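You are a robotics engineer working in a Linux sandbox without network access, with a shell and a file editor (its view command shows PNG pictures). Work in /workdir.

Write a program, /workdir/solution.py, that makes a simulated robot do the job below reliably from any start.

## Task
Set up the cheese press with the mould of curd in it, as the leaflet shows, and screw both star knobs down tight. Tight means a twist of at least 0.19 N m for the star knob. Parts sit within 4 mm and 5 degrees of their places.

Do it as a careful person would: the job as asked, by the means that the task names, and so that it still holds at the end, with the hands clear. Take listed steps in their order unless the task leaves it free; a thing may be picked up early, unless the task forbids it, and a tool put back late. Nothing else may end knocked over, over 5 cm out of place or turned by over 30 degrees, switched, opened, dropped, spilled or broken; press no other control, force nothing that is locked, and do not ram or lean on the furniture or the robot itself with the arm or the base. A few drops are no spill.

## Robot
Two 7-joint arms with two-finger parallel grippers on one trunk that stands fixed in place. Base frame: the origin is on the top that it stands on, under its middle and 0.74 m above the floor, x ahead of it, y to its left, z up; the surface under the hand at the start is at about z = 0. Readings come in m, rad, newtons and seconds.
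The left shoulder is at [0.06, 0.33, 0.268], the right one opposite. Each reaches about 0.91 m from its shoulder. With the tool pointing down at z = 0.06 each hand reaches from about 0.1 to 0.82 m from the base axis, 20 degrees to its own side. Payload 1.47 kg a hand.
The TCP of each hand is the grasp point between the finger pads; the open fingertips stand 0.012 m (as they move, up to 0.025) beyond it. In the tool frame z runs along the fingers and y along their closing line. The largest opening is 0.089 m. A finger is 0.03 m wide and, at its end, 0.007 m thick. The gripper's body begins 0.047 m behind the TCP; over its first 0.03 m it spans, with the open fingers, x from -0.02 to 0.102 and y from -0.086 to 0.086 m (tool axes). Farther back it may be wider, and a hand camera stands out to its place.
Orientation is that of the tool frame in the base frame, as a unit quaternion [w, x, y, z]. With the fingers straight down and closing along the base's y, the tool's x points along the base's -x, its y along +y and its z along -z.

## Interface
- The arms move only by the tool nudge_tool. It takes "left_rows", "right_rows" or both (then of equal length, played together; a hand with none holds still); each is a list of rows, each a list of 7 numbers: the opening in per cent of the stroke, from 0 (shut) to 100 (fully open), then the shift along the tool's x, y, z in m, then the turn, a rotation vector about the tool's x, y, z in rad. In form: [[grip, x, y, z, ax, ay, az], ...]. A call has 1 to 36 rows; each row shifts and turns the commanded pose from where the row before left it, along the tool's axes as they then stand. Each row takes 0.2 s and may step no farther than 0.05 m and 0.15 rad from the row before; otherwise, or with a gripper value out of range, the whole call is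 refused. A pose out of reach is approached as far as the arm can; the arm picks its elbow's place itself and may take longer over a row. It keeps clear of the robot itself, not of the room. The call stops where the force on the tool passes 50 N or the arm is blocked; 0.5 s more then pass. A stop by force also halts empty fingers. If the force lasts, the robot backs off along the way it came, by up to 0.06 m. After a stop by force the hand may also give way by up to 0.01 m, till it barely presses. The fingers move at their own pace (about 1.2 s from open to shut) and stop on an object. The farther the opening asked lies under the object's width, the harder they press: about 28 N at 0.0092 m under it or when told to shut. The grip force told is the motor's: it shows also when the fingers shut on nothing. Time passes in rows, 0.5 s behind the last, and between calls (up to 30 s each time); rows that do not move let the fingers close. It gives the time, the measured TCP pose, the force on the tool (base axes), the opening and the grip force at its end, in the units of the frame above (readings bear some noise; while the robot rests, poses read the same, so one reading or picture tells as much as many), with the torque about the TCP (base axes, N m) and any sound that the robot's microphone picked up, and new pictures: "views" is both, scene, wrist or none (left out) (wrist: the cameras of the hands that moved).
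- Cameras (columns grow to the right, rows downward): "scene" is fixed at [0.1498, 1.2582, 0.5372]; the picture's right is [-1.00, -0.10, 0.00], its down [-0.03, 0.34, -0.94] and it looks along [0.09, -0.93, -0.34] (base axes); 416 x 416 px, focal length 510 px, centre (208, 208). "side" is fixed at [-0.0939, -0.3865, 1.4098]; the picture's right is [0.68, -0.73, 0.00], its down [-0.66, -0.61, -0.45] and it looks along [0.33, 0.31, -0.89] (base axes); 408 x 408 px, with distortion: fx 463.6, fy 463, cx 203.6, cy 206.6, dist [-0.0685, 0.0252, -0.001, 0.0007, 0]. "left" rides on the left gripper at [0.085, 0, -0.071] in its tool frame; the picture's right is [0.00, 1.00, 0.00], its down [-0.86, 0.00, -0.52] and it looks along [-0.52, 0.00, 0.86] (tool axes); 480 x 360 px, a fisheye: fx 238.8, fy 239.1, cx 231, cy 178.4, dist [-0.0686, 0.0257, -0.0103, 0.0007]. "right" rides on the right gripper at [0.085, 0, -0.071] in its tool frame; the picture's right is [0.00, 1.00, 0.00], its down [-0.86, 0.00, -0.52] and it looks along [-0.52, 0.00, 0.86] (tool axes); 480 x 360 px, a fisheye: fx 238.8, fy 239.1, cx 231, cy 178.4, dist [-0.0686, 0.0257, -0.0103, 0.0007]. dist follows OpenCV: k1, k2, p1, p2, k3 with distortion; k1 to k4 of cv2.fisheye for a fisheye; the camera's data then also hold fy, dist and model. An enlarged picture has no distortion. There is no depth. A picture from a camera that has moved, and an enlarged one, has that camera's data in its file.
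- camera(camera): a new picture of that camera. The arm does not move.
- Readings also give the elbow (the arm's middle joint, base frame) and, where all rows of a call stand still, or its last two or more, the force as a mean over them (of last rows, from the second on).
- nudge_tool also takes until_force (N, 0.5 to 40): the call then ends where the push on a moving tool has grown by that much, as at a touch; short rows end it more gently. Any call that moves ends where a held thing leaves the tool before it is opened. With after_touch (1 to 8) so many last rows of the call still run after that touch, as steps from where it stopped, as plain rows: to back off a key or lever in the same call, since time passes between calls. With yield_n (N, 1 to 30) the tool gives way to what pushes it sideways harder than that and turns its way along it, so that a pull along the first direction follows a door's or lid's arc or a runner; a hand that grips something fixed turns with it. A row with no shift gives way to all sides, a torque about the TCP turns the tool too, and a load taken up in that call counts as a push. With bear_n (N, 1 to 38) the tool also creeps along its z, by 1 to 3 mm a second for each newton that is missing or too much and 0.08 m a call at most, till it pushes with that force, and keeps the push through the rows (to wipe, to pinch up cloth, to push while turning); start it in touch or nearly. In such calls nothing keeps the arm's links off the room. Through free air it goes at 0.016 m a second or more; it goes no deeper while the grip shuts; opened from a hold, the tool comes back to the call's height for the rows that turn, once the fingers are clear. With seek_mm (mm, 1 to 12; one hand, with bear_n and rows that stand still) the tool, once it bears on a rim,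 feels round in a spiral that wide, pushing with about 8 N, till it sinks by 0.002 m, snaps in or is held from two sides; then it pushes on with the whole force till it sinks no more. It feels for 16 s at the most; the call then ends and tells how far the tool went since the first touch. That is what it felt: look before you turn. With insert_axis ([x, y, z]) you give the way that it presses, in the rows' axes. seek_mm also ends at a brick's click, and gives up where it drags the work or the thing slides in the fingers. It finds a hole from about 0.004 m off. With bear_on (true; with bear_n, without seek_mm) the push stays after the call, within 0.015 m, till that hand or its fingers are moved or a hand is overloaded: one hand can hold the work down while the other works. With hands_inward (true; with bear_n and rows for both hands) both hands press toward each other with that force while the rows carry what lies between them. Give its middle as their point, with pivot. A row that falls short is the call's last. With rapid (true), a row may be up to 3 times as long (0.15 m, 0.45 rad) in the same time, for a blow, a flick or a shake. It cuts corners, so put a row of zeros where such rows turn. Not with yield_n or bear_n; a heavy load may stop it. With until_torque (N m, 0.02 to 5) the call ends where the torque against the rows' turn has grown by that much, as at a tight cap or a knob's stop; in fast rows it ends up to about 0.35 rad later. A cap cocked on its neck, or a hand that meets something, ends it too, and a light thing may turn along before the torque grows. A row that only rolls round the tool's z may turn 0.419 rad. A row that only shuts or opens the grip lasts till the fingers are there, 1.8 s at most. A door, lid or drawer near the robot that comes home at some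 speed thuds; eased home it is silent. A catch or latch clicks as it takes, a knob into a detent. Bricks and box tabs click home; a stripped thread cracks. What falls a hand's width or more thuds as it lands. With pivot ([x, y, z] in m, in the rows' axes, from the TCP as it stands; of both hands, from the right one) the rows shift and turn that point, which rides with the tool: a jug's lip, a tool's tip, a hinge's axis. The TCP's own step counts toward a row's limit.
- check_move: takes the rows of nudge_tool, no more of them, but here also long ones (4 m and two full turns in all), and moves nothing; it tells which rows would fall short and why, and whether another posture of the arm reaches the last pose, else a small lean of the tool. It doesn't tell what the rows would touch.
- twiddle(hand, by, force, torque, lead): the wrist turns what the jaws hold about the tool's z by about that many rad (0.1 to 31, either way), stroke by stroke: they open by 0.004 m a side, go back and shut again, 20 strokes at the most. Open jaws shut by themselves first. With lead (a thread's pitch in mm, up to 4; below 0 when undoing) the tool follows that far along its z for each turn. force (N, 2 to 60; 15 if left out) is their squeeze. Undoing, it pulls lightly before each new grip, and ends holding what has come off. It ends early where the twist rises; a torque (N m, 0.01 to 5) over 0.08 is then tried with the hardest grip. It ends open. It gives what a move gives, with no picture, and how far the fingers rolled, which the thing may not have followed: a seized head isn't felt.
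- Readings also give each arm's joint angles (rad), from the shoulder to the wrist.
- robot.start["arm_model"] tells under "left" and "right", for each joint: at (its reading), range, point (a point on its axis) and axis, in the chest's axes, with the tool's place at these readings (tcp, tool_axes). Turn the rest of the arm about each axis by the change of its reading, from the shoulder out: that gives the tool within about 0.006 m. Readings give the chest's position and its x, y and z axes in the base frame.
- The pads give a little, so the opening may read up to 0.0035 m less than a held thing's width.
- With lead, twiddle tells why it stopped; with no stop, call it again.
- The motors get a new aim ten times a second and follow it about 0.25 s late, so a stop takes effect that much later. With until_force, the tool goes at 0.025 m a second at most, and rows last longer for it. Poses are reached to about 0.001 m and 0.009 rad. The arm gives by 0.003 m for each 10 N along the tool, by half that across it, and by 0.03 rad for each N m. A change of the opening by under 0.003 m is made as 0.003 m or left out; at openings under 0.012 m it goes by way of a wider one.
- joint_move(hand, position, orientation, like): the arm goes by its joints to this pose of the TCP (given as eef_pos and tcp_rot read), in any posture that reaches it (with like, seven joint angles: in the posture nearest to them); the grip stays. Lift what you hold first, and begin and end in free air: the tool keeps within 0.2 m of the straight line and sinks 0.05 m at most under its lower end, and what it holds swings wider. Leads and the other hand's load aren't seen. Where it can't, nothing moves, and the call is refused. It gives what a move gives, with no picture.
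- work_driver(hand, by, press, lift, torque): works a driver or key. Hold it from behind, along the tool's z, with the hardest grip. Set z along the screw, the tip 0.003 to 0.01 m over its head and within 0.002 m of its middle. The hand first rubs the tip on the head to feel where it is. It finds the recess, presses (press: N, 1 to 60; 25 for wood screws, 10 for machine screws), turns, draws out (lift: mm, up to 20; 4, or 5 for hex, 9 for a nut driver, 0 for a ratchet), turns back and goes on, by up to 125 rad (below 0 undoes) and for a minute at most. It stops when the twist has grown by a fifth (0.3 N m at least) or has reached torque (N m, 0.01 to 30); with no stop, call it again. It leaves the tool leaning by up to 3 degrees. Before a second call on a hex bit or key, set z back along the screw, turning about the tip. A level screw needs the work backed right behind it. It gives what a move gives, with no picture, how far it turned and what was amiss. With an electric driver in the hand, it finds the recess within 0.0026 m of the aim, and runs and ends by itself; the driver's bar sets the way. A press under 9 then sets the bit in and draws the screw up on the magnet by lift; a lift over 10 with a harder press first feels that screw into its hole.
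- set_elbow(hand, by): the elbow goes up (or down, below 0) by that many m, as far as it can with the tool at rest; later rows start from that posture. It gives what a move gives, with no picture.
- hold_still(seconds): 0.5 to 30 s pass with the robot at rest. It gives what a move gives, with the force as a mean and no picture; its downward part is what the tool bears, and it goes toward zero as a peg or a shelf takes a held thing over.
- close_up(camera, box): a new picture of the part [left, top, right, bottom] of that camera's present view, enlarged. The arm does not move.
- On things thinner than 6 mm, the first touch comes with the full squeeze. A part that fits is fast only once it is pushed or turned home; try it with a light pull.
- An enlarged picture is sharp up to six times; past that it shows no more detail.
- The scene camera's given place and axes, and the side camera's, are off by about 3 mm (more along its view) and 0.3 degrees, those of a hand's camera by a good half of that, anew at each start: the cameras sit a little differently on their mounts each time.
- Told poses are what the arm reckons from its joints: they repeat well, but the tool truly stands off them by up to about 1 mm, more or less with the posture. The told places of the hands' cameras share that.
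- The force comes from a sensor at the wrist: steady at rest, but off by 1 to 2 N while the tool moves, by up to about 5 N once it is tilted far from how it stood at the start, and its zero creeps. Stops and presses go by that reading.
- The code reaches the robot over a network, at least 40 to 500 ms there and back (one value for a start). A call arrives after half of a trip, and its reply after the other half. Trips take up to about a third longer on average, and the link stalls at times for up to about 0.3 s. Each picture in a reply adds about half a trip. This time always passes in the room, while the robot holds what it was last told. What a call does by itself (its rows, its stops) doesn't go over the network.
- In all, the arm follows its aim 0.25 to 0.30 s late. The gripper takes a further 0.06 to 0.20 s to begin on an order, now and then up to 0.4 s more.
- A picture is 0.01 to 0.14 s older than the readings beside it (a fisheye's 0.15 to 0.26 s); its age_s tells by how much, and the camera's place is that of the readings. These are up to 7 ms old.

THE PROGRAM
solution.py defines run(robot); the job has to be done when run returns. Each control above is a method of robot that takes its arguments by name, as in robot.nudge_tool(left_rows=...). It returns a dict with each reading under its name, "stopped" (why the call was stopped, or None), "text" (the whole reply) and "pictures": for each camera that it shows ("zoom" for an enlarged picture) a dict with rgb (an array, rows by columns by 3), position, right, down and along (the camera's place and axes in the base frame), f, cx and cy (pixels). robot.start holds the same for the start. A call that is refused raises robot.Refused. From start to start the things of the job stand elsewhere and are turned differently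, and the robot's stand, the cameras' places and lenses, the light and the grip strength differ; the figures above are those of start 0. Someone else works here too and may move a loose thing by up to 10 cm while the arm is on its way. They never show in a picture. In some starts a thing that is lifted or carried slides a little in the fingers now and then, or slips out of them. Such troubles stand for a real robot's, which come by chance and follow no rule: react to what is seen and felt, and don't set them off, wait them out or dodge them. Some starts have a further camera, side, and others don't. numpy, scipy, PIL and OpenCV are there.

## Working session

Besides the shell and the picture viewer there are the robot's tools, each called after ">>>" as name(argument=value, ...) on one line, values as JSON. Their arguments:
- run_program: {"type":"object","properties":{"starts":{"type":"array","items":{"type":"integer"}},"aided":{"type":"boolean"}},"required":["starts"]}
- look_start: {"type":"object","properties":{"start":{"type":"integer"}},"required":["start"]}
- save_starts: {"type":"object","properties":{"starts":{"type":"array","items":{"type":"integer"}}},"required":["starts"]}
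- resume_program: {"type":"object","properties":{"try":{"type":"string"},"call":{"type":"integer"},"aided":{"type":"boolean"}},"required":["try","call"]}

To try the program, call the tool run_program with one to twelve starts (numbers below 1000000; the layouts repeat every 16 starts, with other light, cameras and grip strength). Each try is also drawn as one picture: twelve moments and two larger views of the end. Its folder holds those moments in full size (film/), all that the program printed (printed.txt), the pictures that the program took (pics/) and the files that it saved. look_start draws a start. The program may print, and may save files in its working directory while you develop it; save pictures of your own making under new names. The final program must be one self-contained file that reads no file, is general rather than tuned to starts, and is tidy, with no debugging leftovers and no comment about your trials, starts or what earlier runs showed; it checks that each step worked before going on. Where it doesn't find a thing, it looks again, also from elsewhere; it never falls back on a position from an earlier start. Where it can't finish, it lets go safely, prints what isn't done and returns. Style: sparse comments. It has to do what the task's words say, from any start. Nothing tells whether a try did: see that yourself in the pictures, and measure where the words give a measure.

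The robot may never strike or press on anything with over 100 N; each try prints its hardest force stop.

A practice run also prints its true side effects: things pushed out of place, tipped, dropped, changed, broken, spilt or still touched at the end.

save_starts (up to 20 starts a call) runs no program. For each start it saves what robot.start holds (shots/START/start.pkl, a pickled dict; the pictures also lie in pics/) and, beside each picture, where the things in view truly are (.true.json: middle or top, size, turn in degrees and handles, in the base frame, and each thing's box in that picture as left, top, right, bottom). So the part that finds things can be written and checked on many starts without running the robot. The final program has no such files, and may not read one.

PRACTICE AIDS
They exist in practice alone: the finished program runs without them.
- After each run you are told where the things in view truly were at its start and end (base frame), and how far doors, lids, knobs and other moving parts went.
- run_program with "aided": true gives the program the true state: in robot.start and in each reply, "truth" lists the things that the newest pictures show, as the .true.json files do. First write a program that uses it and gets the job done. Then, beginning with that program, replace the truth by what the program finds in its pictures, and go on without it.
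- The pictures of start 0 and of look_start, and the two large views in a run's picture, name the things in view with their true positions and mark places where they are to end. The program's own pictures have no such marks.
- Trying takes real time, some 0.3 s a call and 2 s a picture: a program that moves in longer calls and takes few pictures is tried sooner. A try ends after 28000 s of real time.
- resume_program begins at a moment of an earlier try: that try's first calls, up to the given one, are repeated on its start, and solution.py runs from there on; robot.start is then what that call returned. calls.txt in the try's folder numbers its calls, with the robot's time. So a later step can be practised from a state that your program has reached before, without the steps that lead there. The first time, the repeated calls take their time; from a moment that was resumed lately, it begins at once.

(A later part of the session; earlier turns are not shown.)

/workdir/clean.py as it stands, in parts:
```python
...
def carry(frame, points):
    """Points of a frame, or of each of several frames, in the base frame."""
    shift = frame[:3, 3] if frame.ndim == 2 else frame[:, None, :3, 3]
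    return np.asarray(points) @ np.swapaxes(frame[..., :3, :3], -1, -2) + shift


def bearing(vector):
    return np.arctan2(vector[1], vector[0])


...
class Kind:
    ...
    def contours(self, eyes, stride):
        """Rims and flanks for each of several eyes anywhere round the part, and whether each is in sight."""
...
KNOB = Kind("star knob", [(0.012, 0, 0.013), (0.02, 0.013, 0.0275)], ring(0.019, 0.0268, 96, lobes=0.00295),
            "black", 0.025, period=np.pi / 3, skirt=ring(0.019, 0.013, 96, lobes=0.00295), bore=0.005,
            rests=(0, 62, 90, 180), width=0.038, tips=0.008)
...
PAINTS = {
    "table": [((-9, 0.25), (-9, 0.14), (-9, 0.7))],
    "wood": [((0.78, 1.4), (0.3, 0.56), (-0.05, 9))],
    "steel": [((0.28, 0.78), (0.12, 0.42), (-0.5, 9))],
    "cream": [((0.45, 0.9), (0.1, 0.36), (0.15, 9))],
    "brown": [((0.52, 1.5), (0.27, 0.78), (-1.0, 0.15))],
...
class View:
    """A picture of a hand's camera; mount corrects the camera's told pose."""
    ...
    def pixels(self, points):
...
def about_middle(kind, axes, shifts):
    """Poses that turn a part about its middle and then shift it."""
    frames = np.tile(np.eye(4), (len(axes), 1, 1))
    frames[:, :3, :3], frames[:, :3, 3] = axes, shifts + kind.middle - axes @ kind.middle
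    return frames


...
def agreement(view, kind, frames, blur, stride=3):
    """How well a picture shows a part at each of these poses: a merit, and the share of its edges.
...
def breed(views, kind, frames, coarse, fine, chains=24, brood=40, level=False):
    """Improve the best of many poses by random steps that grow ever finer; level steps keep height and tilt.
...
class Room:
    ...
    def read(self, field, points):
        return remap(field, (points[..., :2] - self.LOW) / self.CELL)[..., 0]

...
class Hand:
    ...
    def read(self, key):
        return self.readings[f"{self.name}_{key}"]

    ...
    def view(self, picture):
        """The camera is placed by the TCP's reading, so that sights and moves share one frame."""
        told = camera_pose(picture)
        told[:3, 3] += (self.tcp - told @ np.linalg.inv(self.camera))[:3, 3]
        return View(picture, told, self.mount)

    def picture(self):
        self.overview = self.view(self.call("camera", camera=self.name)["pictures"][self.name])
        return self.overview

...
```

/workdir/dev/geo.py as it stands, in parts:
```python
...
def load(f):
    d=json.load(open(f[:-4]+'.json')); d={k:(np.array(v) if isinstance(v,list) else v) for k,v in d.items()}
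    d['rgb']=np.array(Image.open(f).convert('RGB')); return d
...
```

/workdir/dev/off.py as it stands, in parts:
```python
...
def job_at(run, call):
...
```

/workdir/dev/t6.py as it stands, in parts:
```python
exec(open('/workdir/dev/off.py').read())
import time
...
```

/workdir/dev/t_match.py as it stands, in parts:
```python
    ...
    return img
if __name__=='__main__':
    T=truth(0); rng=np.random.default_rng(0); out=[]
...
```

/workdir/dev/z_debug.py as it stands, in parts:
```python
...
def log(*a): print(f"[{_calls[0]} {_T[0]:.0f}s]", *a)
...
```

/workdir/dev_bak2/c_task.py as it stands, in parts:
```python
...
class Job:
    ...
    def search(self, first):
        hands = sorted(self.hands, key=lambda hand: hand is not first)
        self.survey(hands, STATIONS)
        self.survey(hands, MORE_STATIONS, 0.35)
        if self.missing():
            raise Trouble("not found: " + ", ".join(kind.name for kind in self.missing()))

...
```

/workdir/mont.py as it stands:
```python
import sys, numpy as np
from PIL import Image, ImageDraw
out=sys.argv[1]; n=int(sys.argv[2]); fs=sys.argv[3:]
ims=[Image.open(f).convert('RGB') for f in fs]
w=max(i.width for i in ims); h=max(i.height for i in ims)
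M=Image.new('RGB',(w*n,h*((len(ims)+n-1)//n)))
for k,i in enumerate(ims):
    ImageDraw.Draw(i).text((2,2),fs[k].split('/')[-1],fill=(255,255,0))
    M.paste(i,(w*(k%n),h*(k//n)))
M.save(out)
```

View /workdir/m.png

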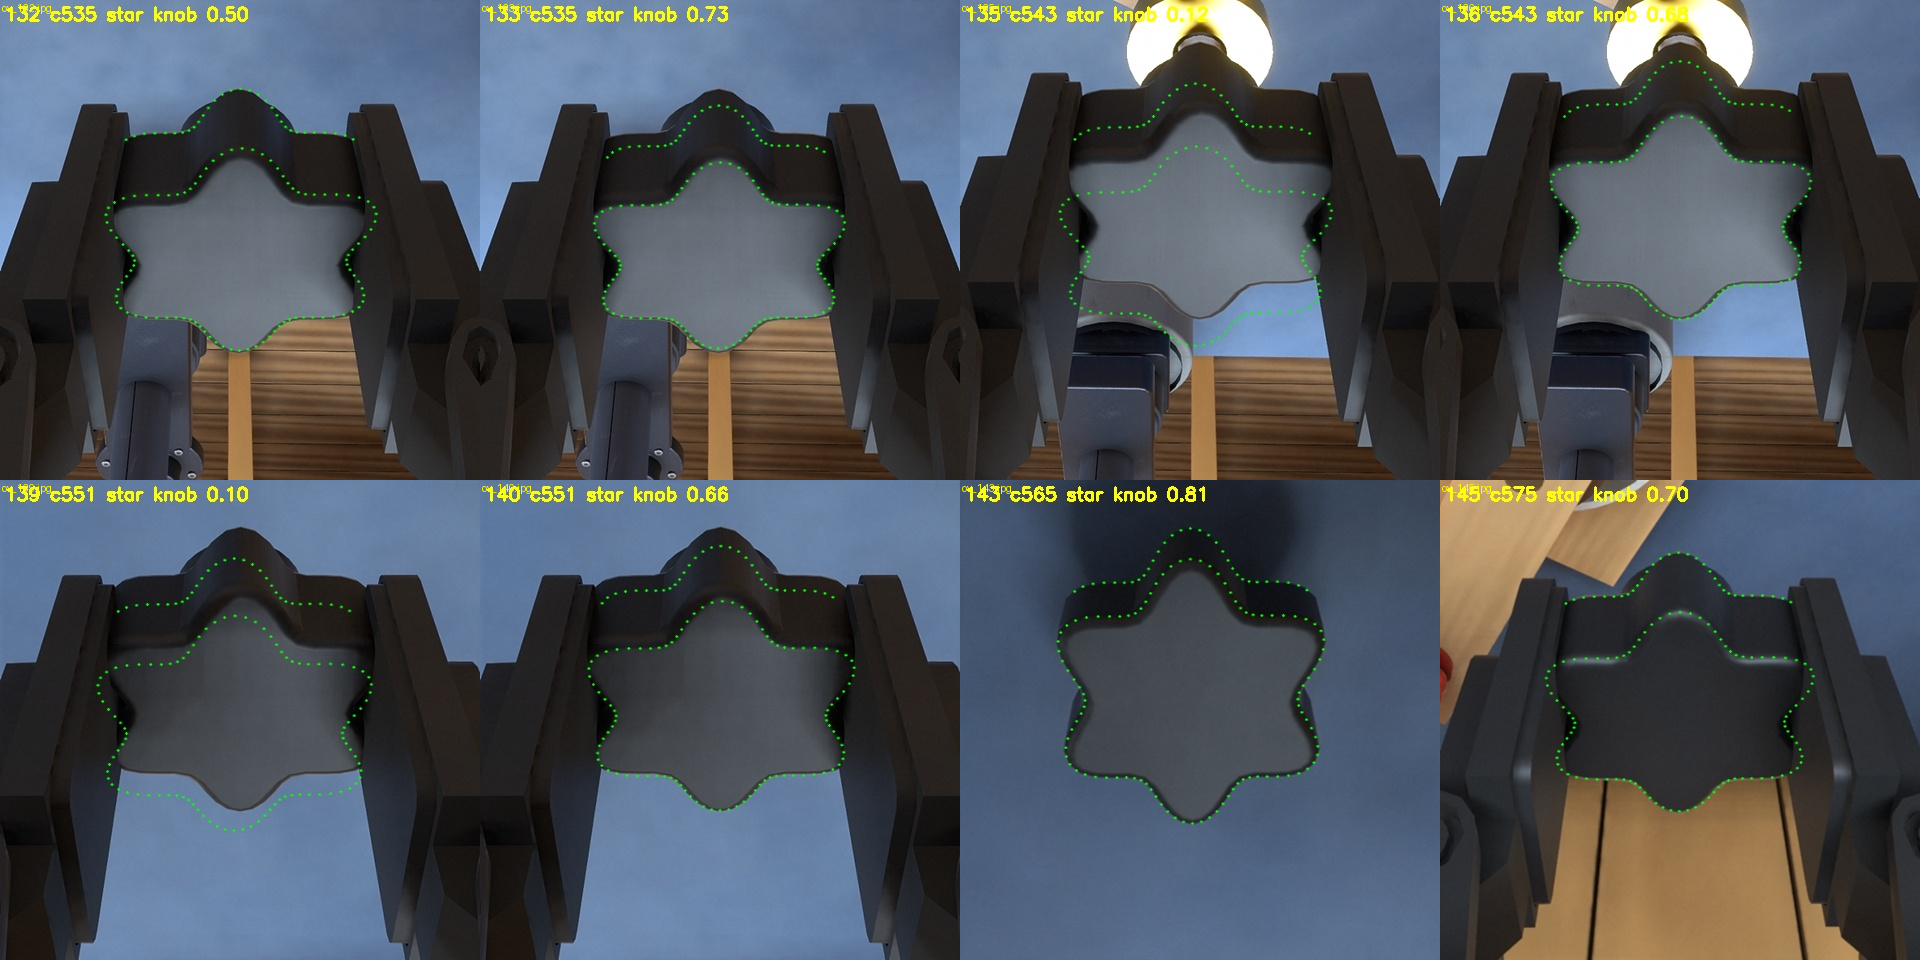

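```bash
cd /workdir; cat > dev/slides.py <<'E'
import re,glob,numpy as np
for f in sorted(glob.glob('runs/0[23]*/log.txt')):
    last=None
    for l in open(f):
        m=re.search(r'TOOK (\w+) (.*) lean (\S+) held \[(.*?)\]',l)
        if m: last=np.array(m[4].split(),float); name=m[2]; lean=m[3]; ax0=None
        m=re.search(r'held (True|False) \[(.*?)\] axis \[(.*?)\]',l)
        if m and last is not None:
            h=np.array(m[2].split(),float); d=h-last; ax=np.array(m[3].split(),float)
            tl=np.degrees(np.arctan2(ax[0],-ax[2]))-float(lean)
            if np.abs(d).max()>1.5 or abs(tl)>2.5: print(f[5:-8],l[:11],name,'lean',lean,m[1],d.round(1),'tilt',round(tl,1))
            last=h
E
python dev/slides.py
```

```text
027_start101 [226 359s]  press bar lean 0 True [-0.1 -0.1  3.9] tilt -3.2
027_start101 [232 376s]  press bar lean 0 True [0.1 0.  0.1] tilt -3.2
027_start102 [166 265s]  follower disc lean 0 True [ 1.6  0.1 -0.1] tilt -4.6
027_start102 [459 736s]  press spring lean -10 True [ 1.7 -0.1  8.1] tilt -0.4
027_start102 [806 1234s] press spring lean -10 True [ 2.6 -0.2 13.9] tilt -0.3
033_start7 [133 217s]  star knob lean 0 True [-7.4  0.1  4.6] tilt 0.9
034_start103 [397 851s]  star knob lean -10 True [-5.7 -0.   3.4] tilt 0.2
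034_start104 [183 260s]  follower disc lean 0 True [-1.6  0.1  1.2] tilt -0.1
034_start104 [230 346s]  press bar lean 0 True [ 0.5 -0.4  3.7] tilt -3.0
034_start104 [236 354s]  press bar lean 0 True [-0.1 -0.   0. ] tilt -3.0
034_start104 [241 371s]  press bar lean 0 True [0. 0. 0.] tilt -3.0
034_start104 [535 904s]  star knob lean 0 True [-7.6  0.   5.5] tilt -0.5
034_start104 [543 921s]  star knob lean 0 True [-1.  -0.   3.7] tilt 1.1
034_start104 [551 932s]  star knob lean 0 True [0.4 0.1 4.3] tilt 0.6
034_start104 [575 978s]  star knob lean 0 True [ 0.6 -0.1  1.6] tilt -0.4
034_start105 [135 178s]  curd mould lean 0 True [ 1.  -0.9  5. ] tilt -0.3
034_start105 [504 813s]  star knob lean 0 True [0.5 0.  3.6] tilt -0.9
```

```bash
cd /workdir; grep -n "STOP\|TROUBLE\|SET DOWN\|TOOK\|elbow\|unwind\|Mishap\|###\|HUNTED\|route" runs/033_start7/log.txt | cut -c1-260 | tail -50; ls runs/033_start7/state*; ls runs/033_start7/pics | head -5
```

```text
60:[111 173s] route right star knob to [ 501.01 -379.09   67.3    64.94   69.95] (14, [74, 93, 103, 112, 120, 120, 118, 105, 93, 81, 79, 75, 72, 67])
69:[118 188s] SET DOWN [ 476.4  -430.5    49.6    64.67   69.69] [ 1.379 -1.037 -2.098  2.251  0.365  0.806 -2.234]
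70:[120 190s] elbow [ 1.379 -1.037 -2.098  2.251  0.365  0.806 -2.234] [ 2.133 -0.593 -2.857  2.175  1.056  1.236 -2.695] err [ 0.3 -0.3  0.4] rot [ 0. -2. -2.] F [0.2 0.  0.3] w 0.0464 gf 0.1
71:[123 200s] unwind right [-0.867 -0.963 -0.23   2.421 -0.188  1.67  -1.293]
76:[132 217s] TOOK right star knob lean 0 held [ 0.0633  0.     32.5   ] q [-0.403  0.267  0.332  2.309 -0.155  0.59  -0.028]
81:[133 217s] ### RECOVERED star knob
82:[134 217s] route right star knob to [ 516.76 -359.38   77.23    4.63    0.91] (4, [64, 82, 82, 77])
90:[141 232s] SET DOWN [ 515.9  -359.6    92.6     4.59    1.15] [-0.41   0.162  0.346  2.288 -0.08   0.684 -0.087]
91:[141 232s] ##### KIND curd mould
96:[149 244s] TOOK right curd mould lean 0 held [ -0.133  -47.3     78.4117] q [-0.3    0.372  0.326  1.991 -0.166  0.803  0.122]
97:[149 244s] route right curd mould to [ 245.95 -609.47  150.29   43.74   63.03] None
98:[149 244s] route right curd mould to [ 265.24 -604.17  150.29   63.     63.03] None
99:[150 244s] route right curd mould to [ 194.22 -588.42  150.29  -11.97   63.03] (29, [108, 127, 132, 135, 137, 138, 138, 138, 138, 150])
106:[160 270s] HUNTED curd mould [ 252.4  -617.95    0.    101.84    0.  ] axis [0. 0. 1.] seated False
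113:[170 292s] TOOK right curd mould lean 0 held [ 0.315 47.3   78.7  ] q [-1.223 -0.197  0.391  2.672  0.122  0.654 -0.093]
118:[171 292s] ### RECOVERED curd mould
119:[172 292s] route right curd mould to [ 278.79 -572.81  119.82  -56.06    0.03] (4, [109, 124, 124, 119])
129:[179 305s] SET DOWN [ 278.8  -572.8   139.4   -56.21    0.16] [-1.232 -0.386  0.4    2.667  0.194  0.843 -0.009]
130:[179 305s] ##### KIND star knob
135:[188 321s] TOOK right star knob lean 0 held [ 0.0632  0.     31.5007] q [-0.738  0.349  0.665  2.271 -0.363  0.627  0.112]
136:[189 321s] route right star knob to [ 479.27 -537.28  100.54  -86.96   45.84] (21, [61, 77, 77, 78, 78, 78, 78, 78, 78, 78, 100])
143:[199 342s] HUNTED star knob [ 473.51 -485.38   26.8   -80.62    0.  ] axis [ 0.  0. -1.] seated False
151:[206 358s] TROUBLE the star knob is not properly in the fingers
152:Mishap: the star knob is not properly in the fingers
158:[217 376s] HUNTED star knob [ 509.94 -440.08   26.8    31.41    0.  ] axis [ 0.  0. -1.] seated False
166:[224 392s] TOOK right star knob lean 160 held [-7.1991 -0.      6.4709] q [-0.319  0.517  0.045  1.864  0.063  1.105  0.188]
167:[225 392s] route right star knob to [ 512.08 -552.76   70.9   -96.83   70.  ] (23, [60, 77, 81, 84, 87, 88, 88, 87, 85, 82, 78, 70])
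171:[233 410s] SET DOWN [ 518.2  -496.1    50.5   -97.16   70.07] [ 0.386  0.693 -0.318  2.005 -1.075  1.21   2.604]
223:[315 549s] HUNTED star knob [ 503.76 -550.96   21.46  -12.31   89.97] axis [-0.2131 -0.977   0.0006] seated False
231:[324 568s] TOOK right star knob lean 70 held [-18.8387  -0.      24.7904] q [ 0.033  0.475 -0.724  2.126  1.028  0.878  0.342]
232:[325 568s] route right star knob to [ 511.98 -553.22   66.22  -96.83   70.  ] (16, [67, 84, 85, 84, 83, 81, 77, 71])
233:[327 573s] STOP nudge_tool stopped in row 16 (right hand): the arm was blocked; the commanded pose is now the measured one
234:[327 573s] TROUBLE the right hand stopped: stopped in row 16 (right hand): the arm was blocked; the commanded pose is now the measured one
235:Mishap: the right hand stopped: stopped in row 16 (right hand): the arm was blocked; the commanded pose is now the measured one
236:[331 577s] route right star knob to [ 511.98 -553.22   66.22  -96.83   70.  ] (4, [89, 73, 71, 66])
237:[333 579s] STOP nudge_tool stopped in row 3 (right hand): the arm was blocked (forearm on something outside); the commanded pose is now the measured one
238:[333 579s] TROUBLE the right hand stopped: stopped in row 3 (right hand): the arm was blocked (forearm on something outside); the commanded pose is now the measured one
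239:Mishap: the right hand stopped: stopped in row 3 (right hand): the arm was blocked (forearm on something outside); the commanded pose is now the measured one
240:[333 579s] TROUBLE too many mishaps
241:[333 579s] ### GAVE UP star knob
242:[333 579s] ##### KIND press spring
243:[334 582s] elbow [ 1.119  1.337 -1.274  2.201  0.258  0.585  1.59 ] [ 0.374  0.536 -0.492  2.115 -1.114  1.012  2.501] err [ 0.6 -2.3  0.8] rot [-19. -14.  -8.] F [ 0.1 -1.   0. ] w 0.0416 gf 22.8
244:[335 582s] route right star knob to [449.96 131.52 120.   180.     0.  ] (57, [87, 87, 87, 87, 87, 87, 146, 152, 120])
245:[337 591s] TROUBLE the right hand stopped: it fell short
246:Mishap: the right hand stopped: it fell short
248:Mishap: it found no way there; nothing moved
249:[349 610s] elbow [ 0.672  0.62  -2.498  2.143 -2.782 -1.52   0.934] [ 1.389  0.424 -2.859  2.115 -3.023 -1.438  1.365] err [-1.1  0.5 -0.3] rot [ 2. -2. -2.] F [ 0.  -0.8  0.8] w 0.0304 gf 0.1
250:Mishap: it found no way there; nothing moved
251:[352 612s] TROUBLE too many mishaps
252:[352 612s] ### GAVE UP press spring
runs/033_start7/state_102.pkl
runs/033_start7/state_132.pkl
runs/033_start7/state_149.pkl
runs/033_start7/state_160.pkl
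runs/033_start7/state_170.pkl
runs/033_start7/state_188.pkl
runs/033_start7/state_199.pkl
runs/033_start7/state_210.pkl
runs/033_start7/state_217.pkl
runs/033_start7/state_315.pkl
runs/033_start7/state_341.pkl
runs/033_start7/state_347.pkl
runs/033_start7/state_55.pkl
runs/033_start7/state_91.pkl
000_left.json
000_left.png
000_right.json
000_right.png
000_scene.json
```

```bash
cd /workdir; cat dev/geo.py | head -40; python - <<'E'
import pickle,numpy as np
np.set_printoptions(precision=4,suppress=True,linewidth=200)
s=pickle.load(open('shots/0/start.pkl','rb'))
m=s['arm_model']['right']
print(m)
E
```

```text
import sys, glob, json, pickle, re
src=open('/workdir/clean.py').read()
exec(src)
from PIL import Image
np.set_printoptions(precision=3,suppress=True,linewidth=200)
KINDS={k.name:k for k in [*STOCK,POST]}
def load(f):
    d=json.load(open(f[:-4]+'.json')); d={k:(np.array(v) if isinstance(v,list) else v) for k,v in d.items()}
    d['rgb']=np.array(Image.open(f).convert('RGB')); return d
def matches(run):
    M=pickle.load(open(f'{run}/matches.pkl','rb'))
    Z=[(f,np.array(json.load(open(f[:-4]+'.json'))['position'])) for f in sorted(glob.glob(f'{run}/pics/*zoom.png'))]
    out={}; i=0; last=None
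    for m in M:
        if m['call']!=last:
            i+= last is not None
            while i<len(Z) and np.linalg.norm(Z[i][1]-m['told'][:3,3])>1.6e-3: i+=1
        last=m['call']
        if i>=len(Z): break
        m['file']=Z[i][0]; out[m['n']]=m
    return out
def view_of(m,mount=None):
    return View(load(m['file']),m['told'],np.linalg.inv(m['told'])@m['frame'] if mount is None else mount)
def fit_edges(views,make,x0,windows=(8,5,4,3,3)):
    x=np.array(x0,float)
    for w in windows:
        obs=[]
        for v in views:
            e=make(x); px=v.pixels(e[:,:3]); n=v.normals(e[:,:3],e[:,3:]); o,wt=v.edge_offsets(px,n,w); obs.append((px+o[:,None]*n,n,wt))
        def res(x):
            e=make(x); return np.concatenate([((v.pixels(e[:,:3])-t)*n).sum(1)*np.sqrt(wt) for v,(t,n,wt) in zip(views,obs)])
        r=least_squares(res,x,loss='cauchy',f_scale=w/5,x_scale=1e-3,diff_step=None); x=r.x
    return x,np.median(abs(r.fun))
def put(e,f): return np.c_[carry(f,e[:,:3]),e[:,3:]@f[:3,:3].T]
{'at': [0.68347, -0.22096, -0.01169, 1.99893, -0.00262, 1.36415, -2.47016], 'range': [[-3.05433, 3.05433], [-2.02458, 2.05949], [-3.05433, 3.05433], [-0.05236, 3.15905], [-3.05433, 3.05433], [-1.65806, 3.10669], [-3.05433, 3.05433]], 'point': [[0.06, -0.33, 0.0], [0.06, -0.33, 0.0], [0.0102, -0.3706, 0.2859], [0.0503, -0.3387, 0.2974], [0.3251, -0.1201, 0.3028], [0.3251, -0.1201, 0.3028], [0.3845, -0.0728, 0.2057]], 'axis': [[0.0, 0.0, 1.0], [-0.6315, 0.7754, 0.0], [-0.17, -0.1384, 0.9757], [-0.6225, 0.7826, 0.0026], [0.7655, 0.6096, -0.2057], [-0.6229, 0.7823, 0.0], [-0.0005, -0.0004, -1.0]], 'slides': [False, False, False, False, False, False, False], 'tcp': [0.3844, -0.0729, 0.0559], 'tool_axes': [[-1.0, -0.0011, 0.0005], [-0.0011, 1.0, -0.0004], [-0.0005, -0.0004, -1.0]]}
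```

```bash
cd /workdir; sed -n 171,223p runs/033_start7/log.txt | cut -c1-150; R=runs/033_start7; python mont.py m.png 3 $(sed -n 171,182p $R/log.txt | grep -o "breed [0-9]*" | awk -v R=$R '{printf "%s/ov_%03d.jpg ", R, $2}')
```

```text
[233 410s] SET DOWN [ 518.2  -496.1    50.5   -97.16   70.07] [ 0.386  0.693 -0.318  2.005 -1.075  1.21   2.604]
[236 416s] breed 62 star knob 1 [0.48 0.47 0.46 0.43] [0.55] [ 510.33 -569.59   26.41  165.73    8.96] axis [-0.13  0.09 -0.99] 1.6s
[237 416s] breed 63 star knob 1 [0.4  0.39 0.38 0.37] [0.28] [ 509.52 -569.76   26.8   -18.41    8.12] axis [-0.1   0.1  -0.99] 0.7s
[240 425s] breed 64 star knob 2 [0.31 0.31 0.3  0.29] [0.26, 0.23] [ 505.86 -566.68   -5.84  156.37   12.61] axis [ 0.11 -0.19  0.98] 1.4s
[243 432s] breed 65 star knob 1 [0.35 0.34 0.34 0.31] [0.6] [ 440.31 -303.61   36.57    0.58   15.3 ] axis [ 0.08 -0.25 -0.96] 1.7s
[244 432s] breed 66 star knob 1 [0.23 0.23 0.21 0.2 ] [0.43] [ 439.6  -304.41   37.3   -13.37   23.31] axis [ 0.13 -0.38 -0.92] 0.7s
[245 432s] breed 67 star knob 1 [0.31 0.3  0.26 0.26] [0.5] [ 293.   -235.13   34.07   -6.91   30.33] axis [-0.15 -0.48 -0.86] 0.7s
[246 432s] breed 68 star knob 1 [0.22 0.22 0.22 0.22] [0.0] [ 394.14 -368.29   44.19  119.     10.17] axis [-0.01 -0.18  0.98] 0.7s
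[249 441s] breed 69 star knob 1 [0.35 0.33 0.32 0.32] [0.49] [ 425.7  -304.58   33.68   56.49   34.05] axis [ 0.3  -0.48 -0.83] 1.6s
[250 441s] breed 70 star knob 1 [0.21 0.2  0.2  0.19] [0.53] [ 426.81 -309.06   34.46   91.64   33.  ] axis [ 0.3  -0.46 -0.84] 0.7s
[251 441s] breed 71 star knob 1 [0.27 0.24 0.23 0.23] [0.41] [ 276.42 -235.21   37.86  155.64   25.76] axis [ 0.15 -0.41 -0.9 ] 0.7s
[252 441s] breed 72 star knob 1 [0.07 0.06 0.05 0.05] [0.35] [ 354.79 -366.51   24.33   54.11    7.75] axis [-0.11  0.08  0.99] 0.7s
[255 451s] breed 73 star knob 1 [0.37 0.35 0.31 0.21] [0.64] [ 444.7  -304.18   32.4  -178.05   25.58] axis [ 0.04 -0.43 -0.9 ] 1.6s
[256 451s] breed 74 star knob 1 [0.28 0.27 0.27 0.26] [0.42] [ 446.29 -303.28   39.     -7.24   23.79] axis [ 0.1  -0.39 -0.92] 0.7s
[257 451s] breed 75 star knob 1 [0.22 0.18 0.18 0.18] [0.31] [ 417.62 -143.59   53.47   79.5    89.02] axis [ 0.98 -0.18  0.02] 0.7s
[258 451s] breed 76 star knob 1 [0.06 0.06 0.05 0.03] [0.35] [ 167.48 -117.02   21.54  -73.03   46.67] axis [0.65 0.33 0.69] 0.7s
[261 460s] breed 77 star knob 1 [0.49 0.48 0.47 0.47] [0.65] [ 498.45 -548.51   35.37   -1.26   51.68] axis [-0.03 -0.78 -0.62] 1.6s
[262 460s] breed 78 star knob 1 [0.33 0.32 0.31 0.31] [0.44] [ 499.97 -550.62   35.85 -148.11   50.36] axis [-0.   -0.77 -0.64] 0.7s
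[263 460s] breed 79 star knob 1 [0.24 0.23 0.22 0.21] [0.32] [ 454.19 -322.76   37.    -22.13    6.1 ] axis [-0.1  -0.02 -0.99] 0.7s
[266 468s] breed 80 star knob 1 [0.4  0.39 0.39 0.39] [0.67] [ 443.01 -329.74   26.33    1.27    7.67] axis [ 0.05  0.12 -0.99] 1.7s
[267 468s] breed 81 star knob 1 [0.21 0.18 0.17 0.16] [0.32] [ 438.78 -333.04   38.66  158.87    8.  ] axis [ 0.14  0.02 -0.99] 0.7s
[268 468s] breed 82 star knob 1 [0.13 0.12 0.11 0.1 ] [0.34] [ 174.01 -129.68   20.34  -45.8    39.79] axis [-0.22 -0.6   0.77] 0.7s
[269 468s] breed 83 star knob 1 [0.07 0.06 0.06 0.06] [0.19] [ 370.2  -402.61   60.32  165.96    6.93] axis [0.07 0.1  0.99] 0.7s
[272 478s] breed 84 star knob 1 [0.27 0.26 0.26 0.14] [0.55] [ 269.96 -236.11   32.22 -113.61   31.05] axis [ 0.41 -0.31 -0.86] 1.7s
[273 478s] breed 85 star knob 1 [0.25 0.22 0.2  0.18] [0.37] [ 269.8  -235.86   33.91 -146.01   20.16] axis [ 0.26 -0.22 -0.94] 0.8s
[274 478s] breed 86 star knob 1 [0.09 0.09 0.08 0.08] [0.21] [-56.86   2.09  -2.91   5.67   3.85] axis [0.06 0.03 1.  ] 0.8s
[275 478s] breed 87 star knob 1 [0.05 0.04 0.04 0.04] [0.32] [ 331.21 -139.74   57.34   24.11   85.64] axis [ 0.41 -0.91 -0.08] 0.7s
[278 488s] breed 88 star knob 1 [0.34 0.33 0.29 0.18] [0.55] [ 283.21 -225.02   36.4  -170.95   25.83] axis [ 0.03 -0.43 -0.9 ] 1.6s
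[279 488s] breed 89 star knob 1 [0.25 0.23 0.22 0.19] [0.39] [ 284.81 -227.4    37.24    4.52   15.66] axis [-0.   -0.27 -0.96] 0.7s
[280 488s] breed 90 star knob 1 [0.1  0.09 0.09 0.08] [0.2] [-87.32 -24.93  -0.58   9.22  10.5 ] axis [0.02 0.18 0.98] 0.7s
[281 488s] breed 91 star knob 1 [0.09 0.09 0.09 0.08] [0.27] [134.63  80.49  23.    56.52  40.29] axis [ 0.34 -0.55  0.76] 0.7s
[284 497s] breed 92 star knob 1 [0.39 0.37 0.37 0.33] [0.64] [ 289.91 -241.85   31.3  -136.82   12.54] axis [-0.06 -0.21 -0.98] 1.7s
[285 497s] breed 93 star knob 1 [0.2  0.18 0.17 0.16] [0.31] [ 291.12 -241.62   41.12 -160.99   16.29] axis [-0.03 -0.28 -0.96] 0.7s
[286 497s] breed 94 star knob 1 [0.22 0.2  0.2  0.19] [0.45] [ 437.19 -315.1    34.5   157.4    18.06] axis [ 0.21 -0.23 -0.95] 0.7s
[287 497s] breed 95 star knob 1 [0.08 0.04 0.03 0.02] [0.35] [ 351.42 -157.36   64.76 -120.49   37.36] axis [-0.59 -0.15 -0.79] 0.7s
[290 507s] breed 96 star knob 1 [0.3  0.28 0.27 0.27] [0.68] [384.56 333.31  32.43   0.78  53.14] axis [ 0.62 -0.51 -0.6 ] 1.7s
[291 507s] breed 97 star knob 1 [0.36 0.35 0.34 0.34] [0.79] [ 390.02  331.61   36.07 -141.86   51.72] axis [ 0.28 -0.73 -0.62] 0.7s
[292 507s] breed 98 star knob 1 [0.27 0.24 0.23 0.2 ] [0.57] [ 299.44 -232.85   31.53  143.88   24.92] axis [-0.23 -0.35 -0.91] 0.7s
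[293 507s] breed 99 star knob 1 [0.25 0.24 0.23 0.2 ] [0.43] [ 423.54 -139.86   49.5    77.98   83.32] axis [ 0.97 -0.2  -0.12] 0.7s
[296 516s] breed 100 star knob 1 [0.34 0.33 0.23 0.23] [0.64] [ 459.58 -314.29   36.45 -173.63   24.23] axis [-0.28 -0.3  -0.91] 1.7s
[297 516s] breed 101 star knob 1 [0.31 0.26 0.25 0.24] [0.41] [ 457.52 -316.46   35.21  -39.18   13.49] axis [-0.14 -0.19 -0.97] 0.8s
[298 516s] breed 102 star knob 1 [0.25 0.22 0.21 0.2 ] [0.38] [ 433.07 -142.43   20.94  -47.29   71.37] axis [ 0.94 -0.14 -0.32] 0.7s
[299 516s] breed 103 star knob 1 [0.32 0.25 0.24 0.24] [0.7] [ 430.29 -161.81   41.7   -72.75   64.6 ] axis [ 0.89 -0.17 -0.43] 0.8s
[302 526s] breed 104 star knob 1 [0.45 0.44 0.43 0.43] [0.68] [ 499.5  -567.88   -0.73   47.19    9.39] axis [0.11 0.12 0.99] 1.7s
[303 526s] breed 105 star knob 1 [0.36 0.32 0.32 0.32] [0.46] [ 508.36 -568.79    1.21  159.7    10.05] axis [0.15 0.09 0.98] 0.7s
[306 534s] breed 106 star knob 2 [0.27 0.26 0.26 0.26] [0.34, 0.27] [ 501.49 -556.49   36.67  -65.4    31.48] axis [-0.1  -0.51 -0.85] 1.5s
[309 539s] breed 107 star knob 1 [0.33 0.33 0.32 0.32] [0.62] [ 435.62 -347.28   38.87 -167.02   29.04] axis [ 0.2   0.44 -0.87] 1.7s
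[310 539s] breed 108 star knob 1 [0.32 0.3  0.29 0.25] [0.53] [ 435.27 -343.19   33.82  157.62   22.6 ] axis [ 0.27  0.27 -0.92] 0.7s
[311 539s] breed 109 star knob 1 [0.24 0.24 0.23 0.21] [0.4] [ 285.12 -272.05   34.99  159.79   13.81] axis [ 0.03  0.24 -0.97] 0.7s
[312 539s] breed 110 star knob 1 [0.41 0.35 0.34 0.33] [0.7] [ 506.2  -549.87   21.29   -9.09   85.3 ] axis [-0.17 -0.98 -0.08] 0.7s
[315 549s] breed 111 star knob 2 [0.4  0.39 0.32 0.32] [0.59, 0.79] [ 504.44 -550.99   25.65  -10.78   86.7 ] axis [-0.21 -0.98 -0.06] 1.4s
[315 549s] breed 112 star knob 2 [0.32] [0.51, 0.66] [ 503.76 -550.96   21.46  -12.31   89.97] axis [-0.21 -0.98  0.  ] 0.5s
[315 549s] HUNTED star knob [ 503.76 -550.96   21.46  -12.31   89.97] axis [-0.2131 -0.977   0.0006] seated False
```

View /workdir/m.png

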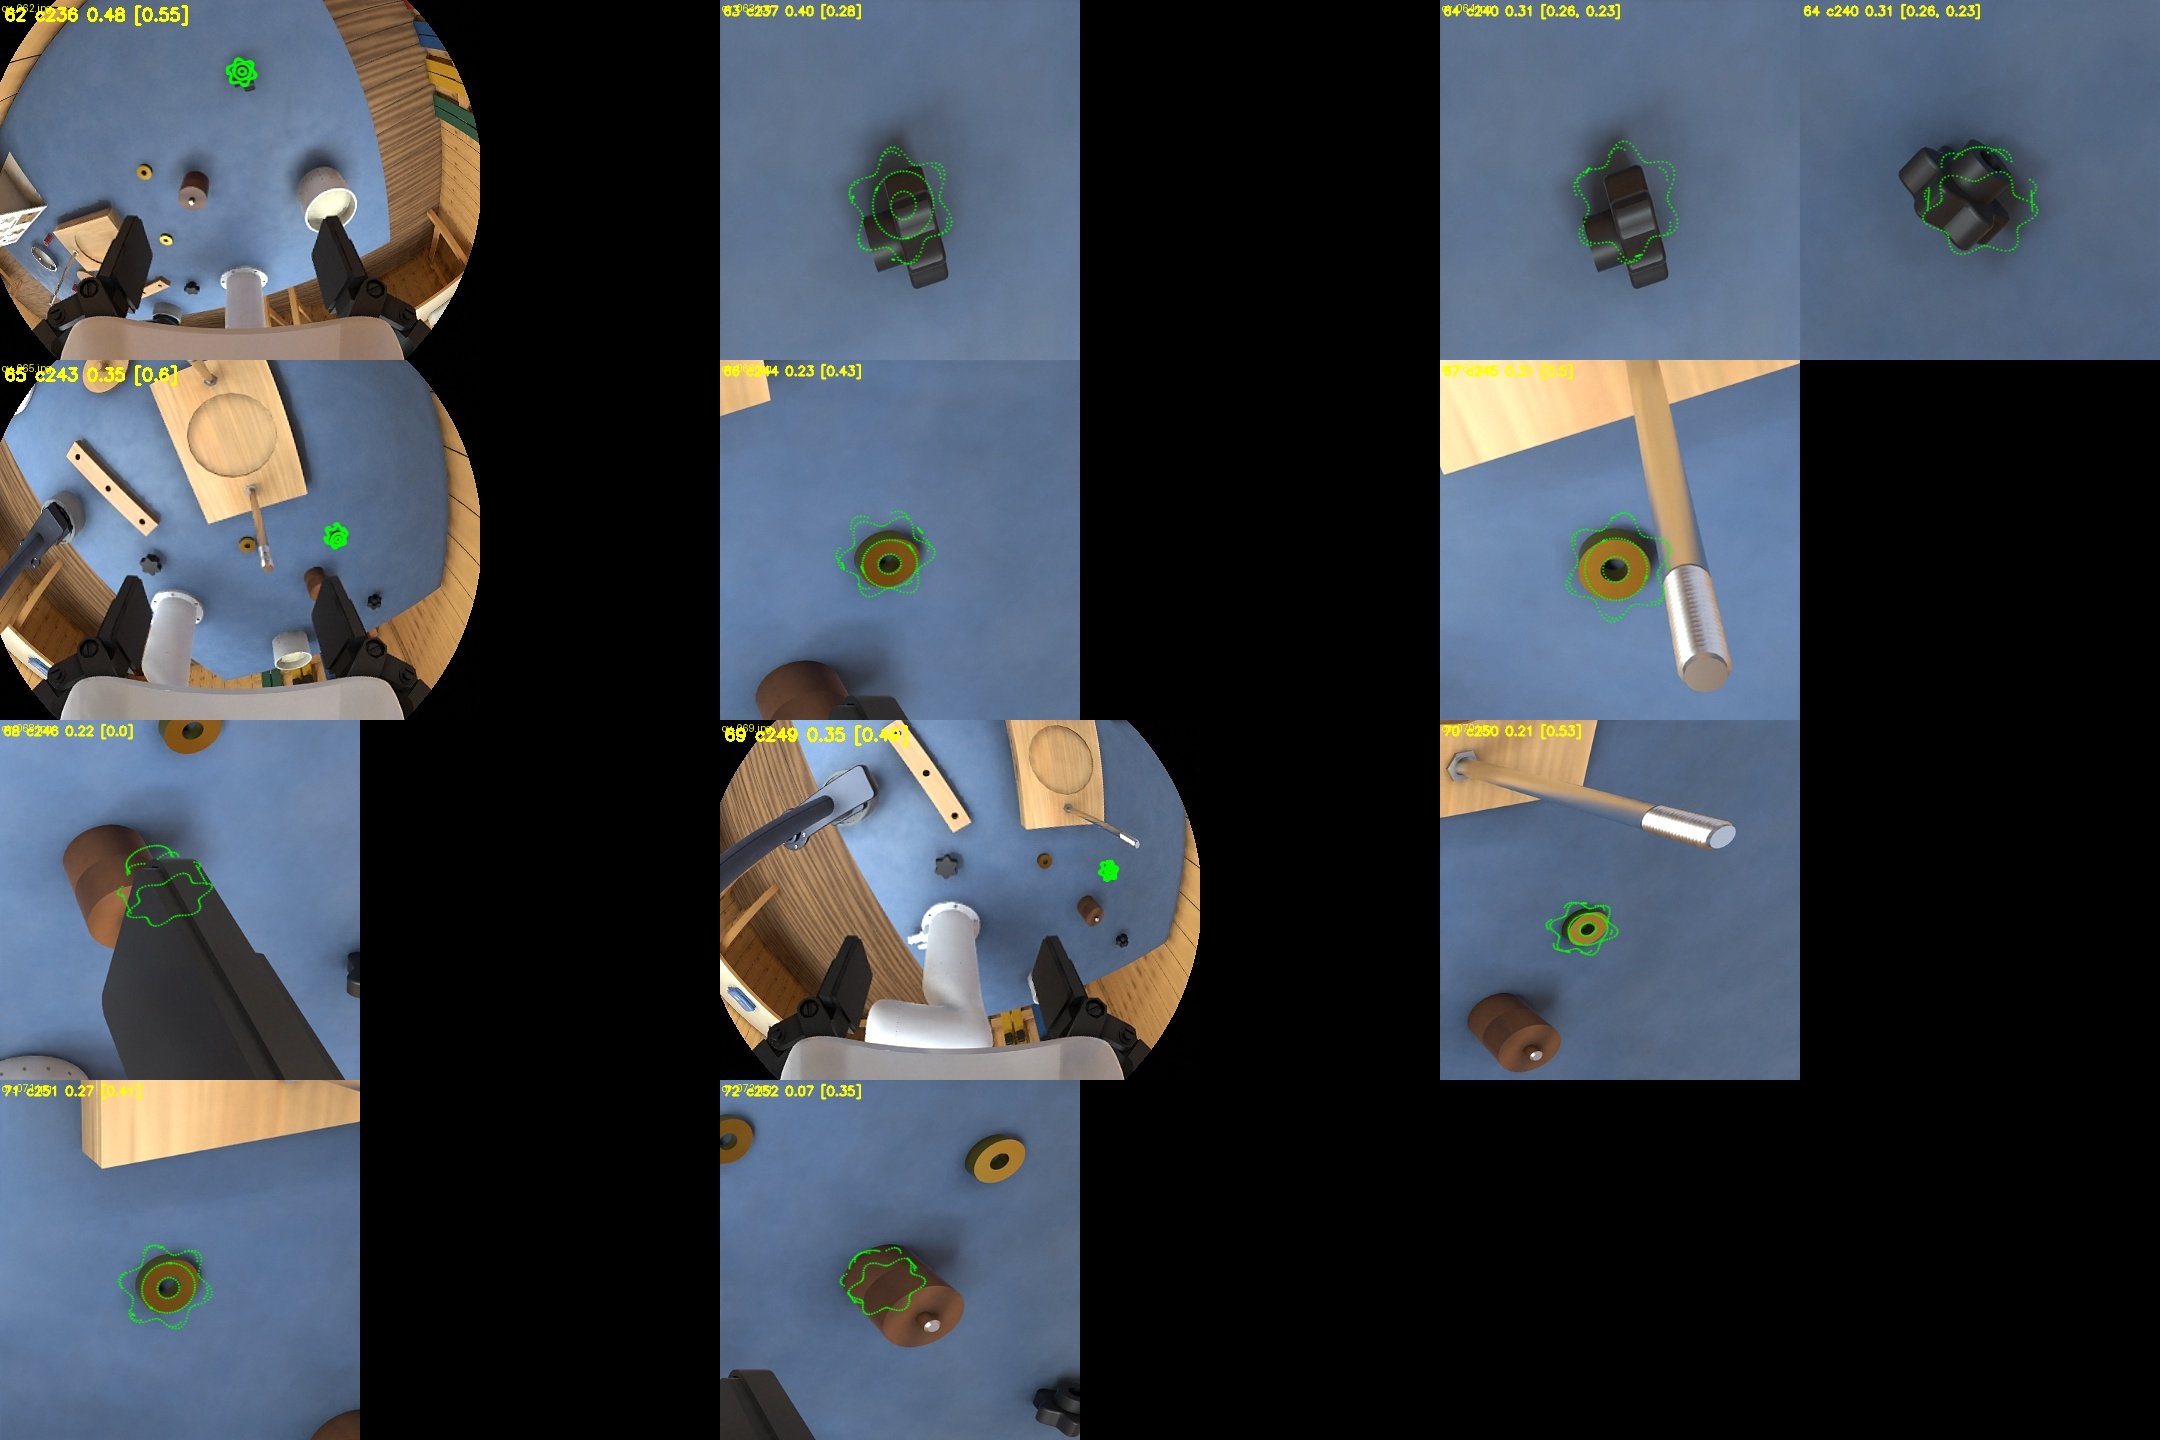

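```bash
cd /workdir; cat > dev/k2.py <<'E'
exec(open('/workdir/dev/off.py').read())
import time
B={b['n']:b for b in pickle.load(open('runs/033_start7/breeds.pkl','rb'))}
def views(n,ref):
    t=View(*[B[ref]['views'][0][0],B[ref]['views'][0][1],np.eye(4)]).table_colour
    out=[]
    for p,told,fr in B[n]['views']:
        v=View(p,told,np.linalg.inv(told)@fr); v.table_colour=t; out.append(v)
    return out
def draw(view, kind, g):
    img = np.ascontiguousarray(view.picture["rgb"]).copy()
    img = np.clip(255*(img/255.)**0.6,0,255).astype(np.uint8)
    e, s = kind.contours(carry(np.linalg.inv(g), view.eye[None]), 1)
    for u in view.pixels(carry(g, e[0][s[0], :3])):
        cv2.circle(img, (int(u[0] * 16), int(u[1] * 16)), 10, (0,255,0), -1, cv2.LINE_AA, 4)
    return img[...,::-1]
if __name__=='__main__':
    j=job_at('033_start7',217)
    V=views(64,62); f=B[112]['found']
    mid=carry(f,KNOB.middle); mid[2]=0.019
    print(mid)
    ax=Rotation.from_euler('ZYZ',[(np.degrees(bearing(f[:,2])),90,90)],degrees=True).as_matrix()
    g=about_middle(KNOB,ax,mid-KNOB.middle)
    fr,m=breed(V,KNOB,np.repeat(g,1,0),0.002,0.0005)
    print(m,[agreement(v,KNOB,fr[:1],0,1) for v in V],carry(fr[0],KNOB.middle),fr[0][:3,2])
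    bad=B[64]['found']
    for blur in (0.004,0.002,0.001,0.0005):
        print(blur,[agreement(v,KNOB,np.array([fr[0],bad,B[63]['found']]),blur/2)[0] for v in V])
    pm=[cv2.cvtColor((255*np.clip(0.5+np.minimum(v.colours-v.table_colour-np.array(PAINTS[k])[0,:,0],np.array(PAINTS[k])[0,:,1]-v.colours+v.table_colour)/0.1,0,1).min(-1)).astype(np.uint8),cv2.COLOR_GRAY2BGR) for v in V for k in ('black','table')]
    cv2.imwrite('m.png',np.hstack([draw(v,KNOB,fr[0]) for v in V]+pm[:2]))
E
python dev/k2.py
```

```text
[ 0.501 -0.564  0.019]
[0.339] [(array([0.321]), array([0.602])), (array([0.326]), array([0.536]))] [ 0.498 -0.563  0.02 ] [-0.206 -0.979 -0.008]
0.004 [array([0.308, 0.452, 0.493]), array([0.302, 0.389, 0.258])]
0.002 [array([0.316, 0.405, 0.464]), array([0.367, 0.358, 0.173])]
0.001 [array([0.349, 0.37 , 0.42 ]), array([0.369, 0.329, 0.16 ])]
0.0005 [array([0.348, 0.347, 0.375]), array([0.331, 0.276, 0.124])]
```

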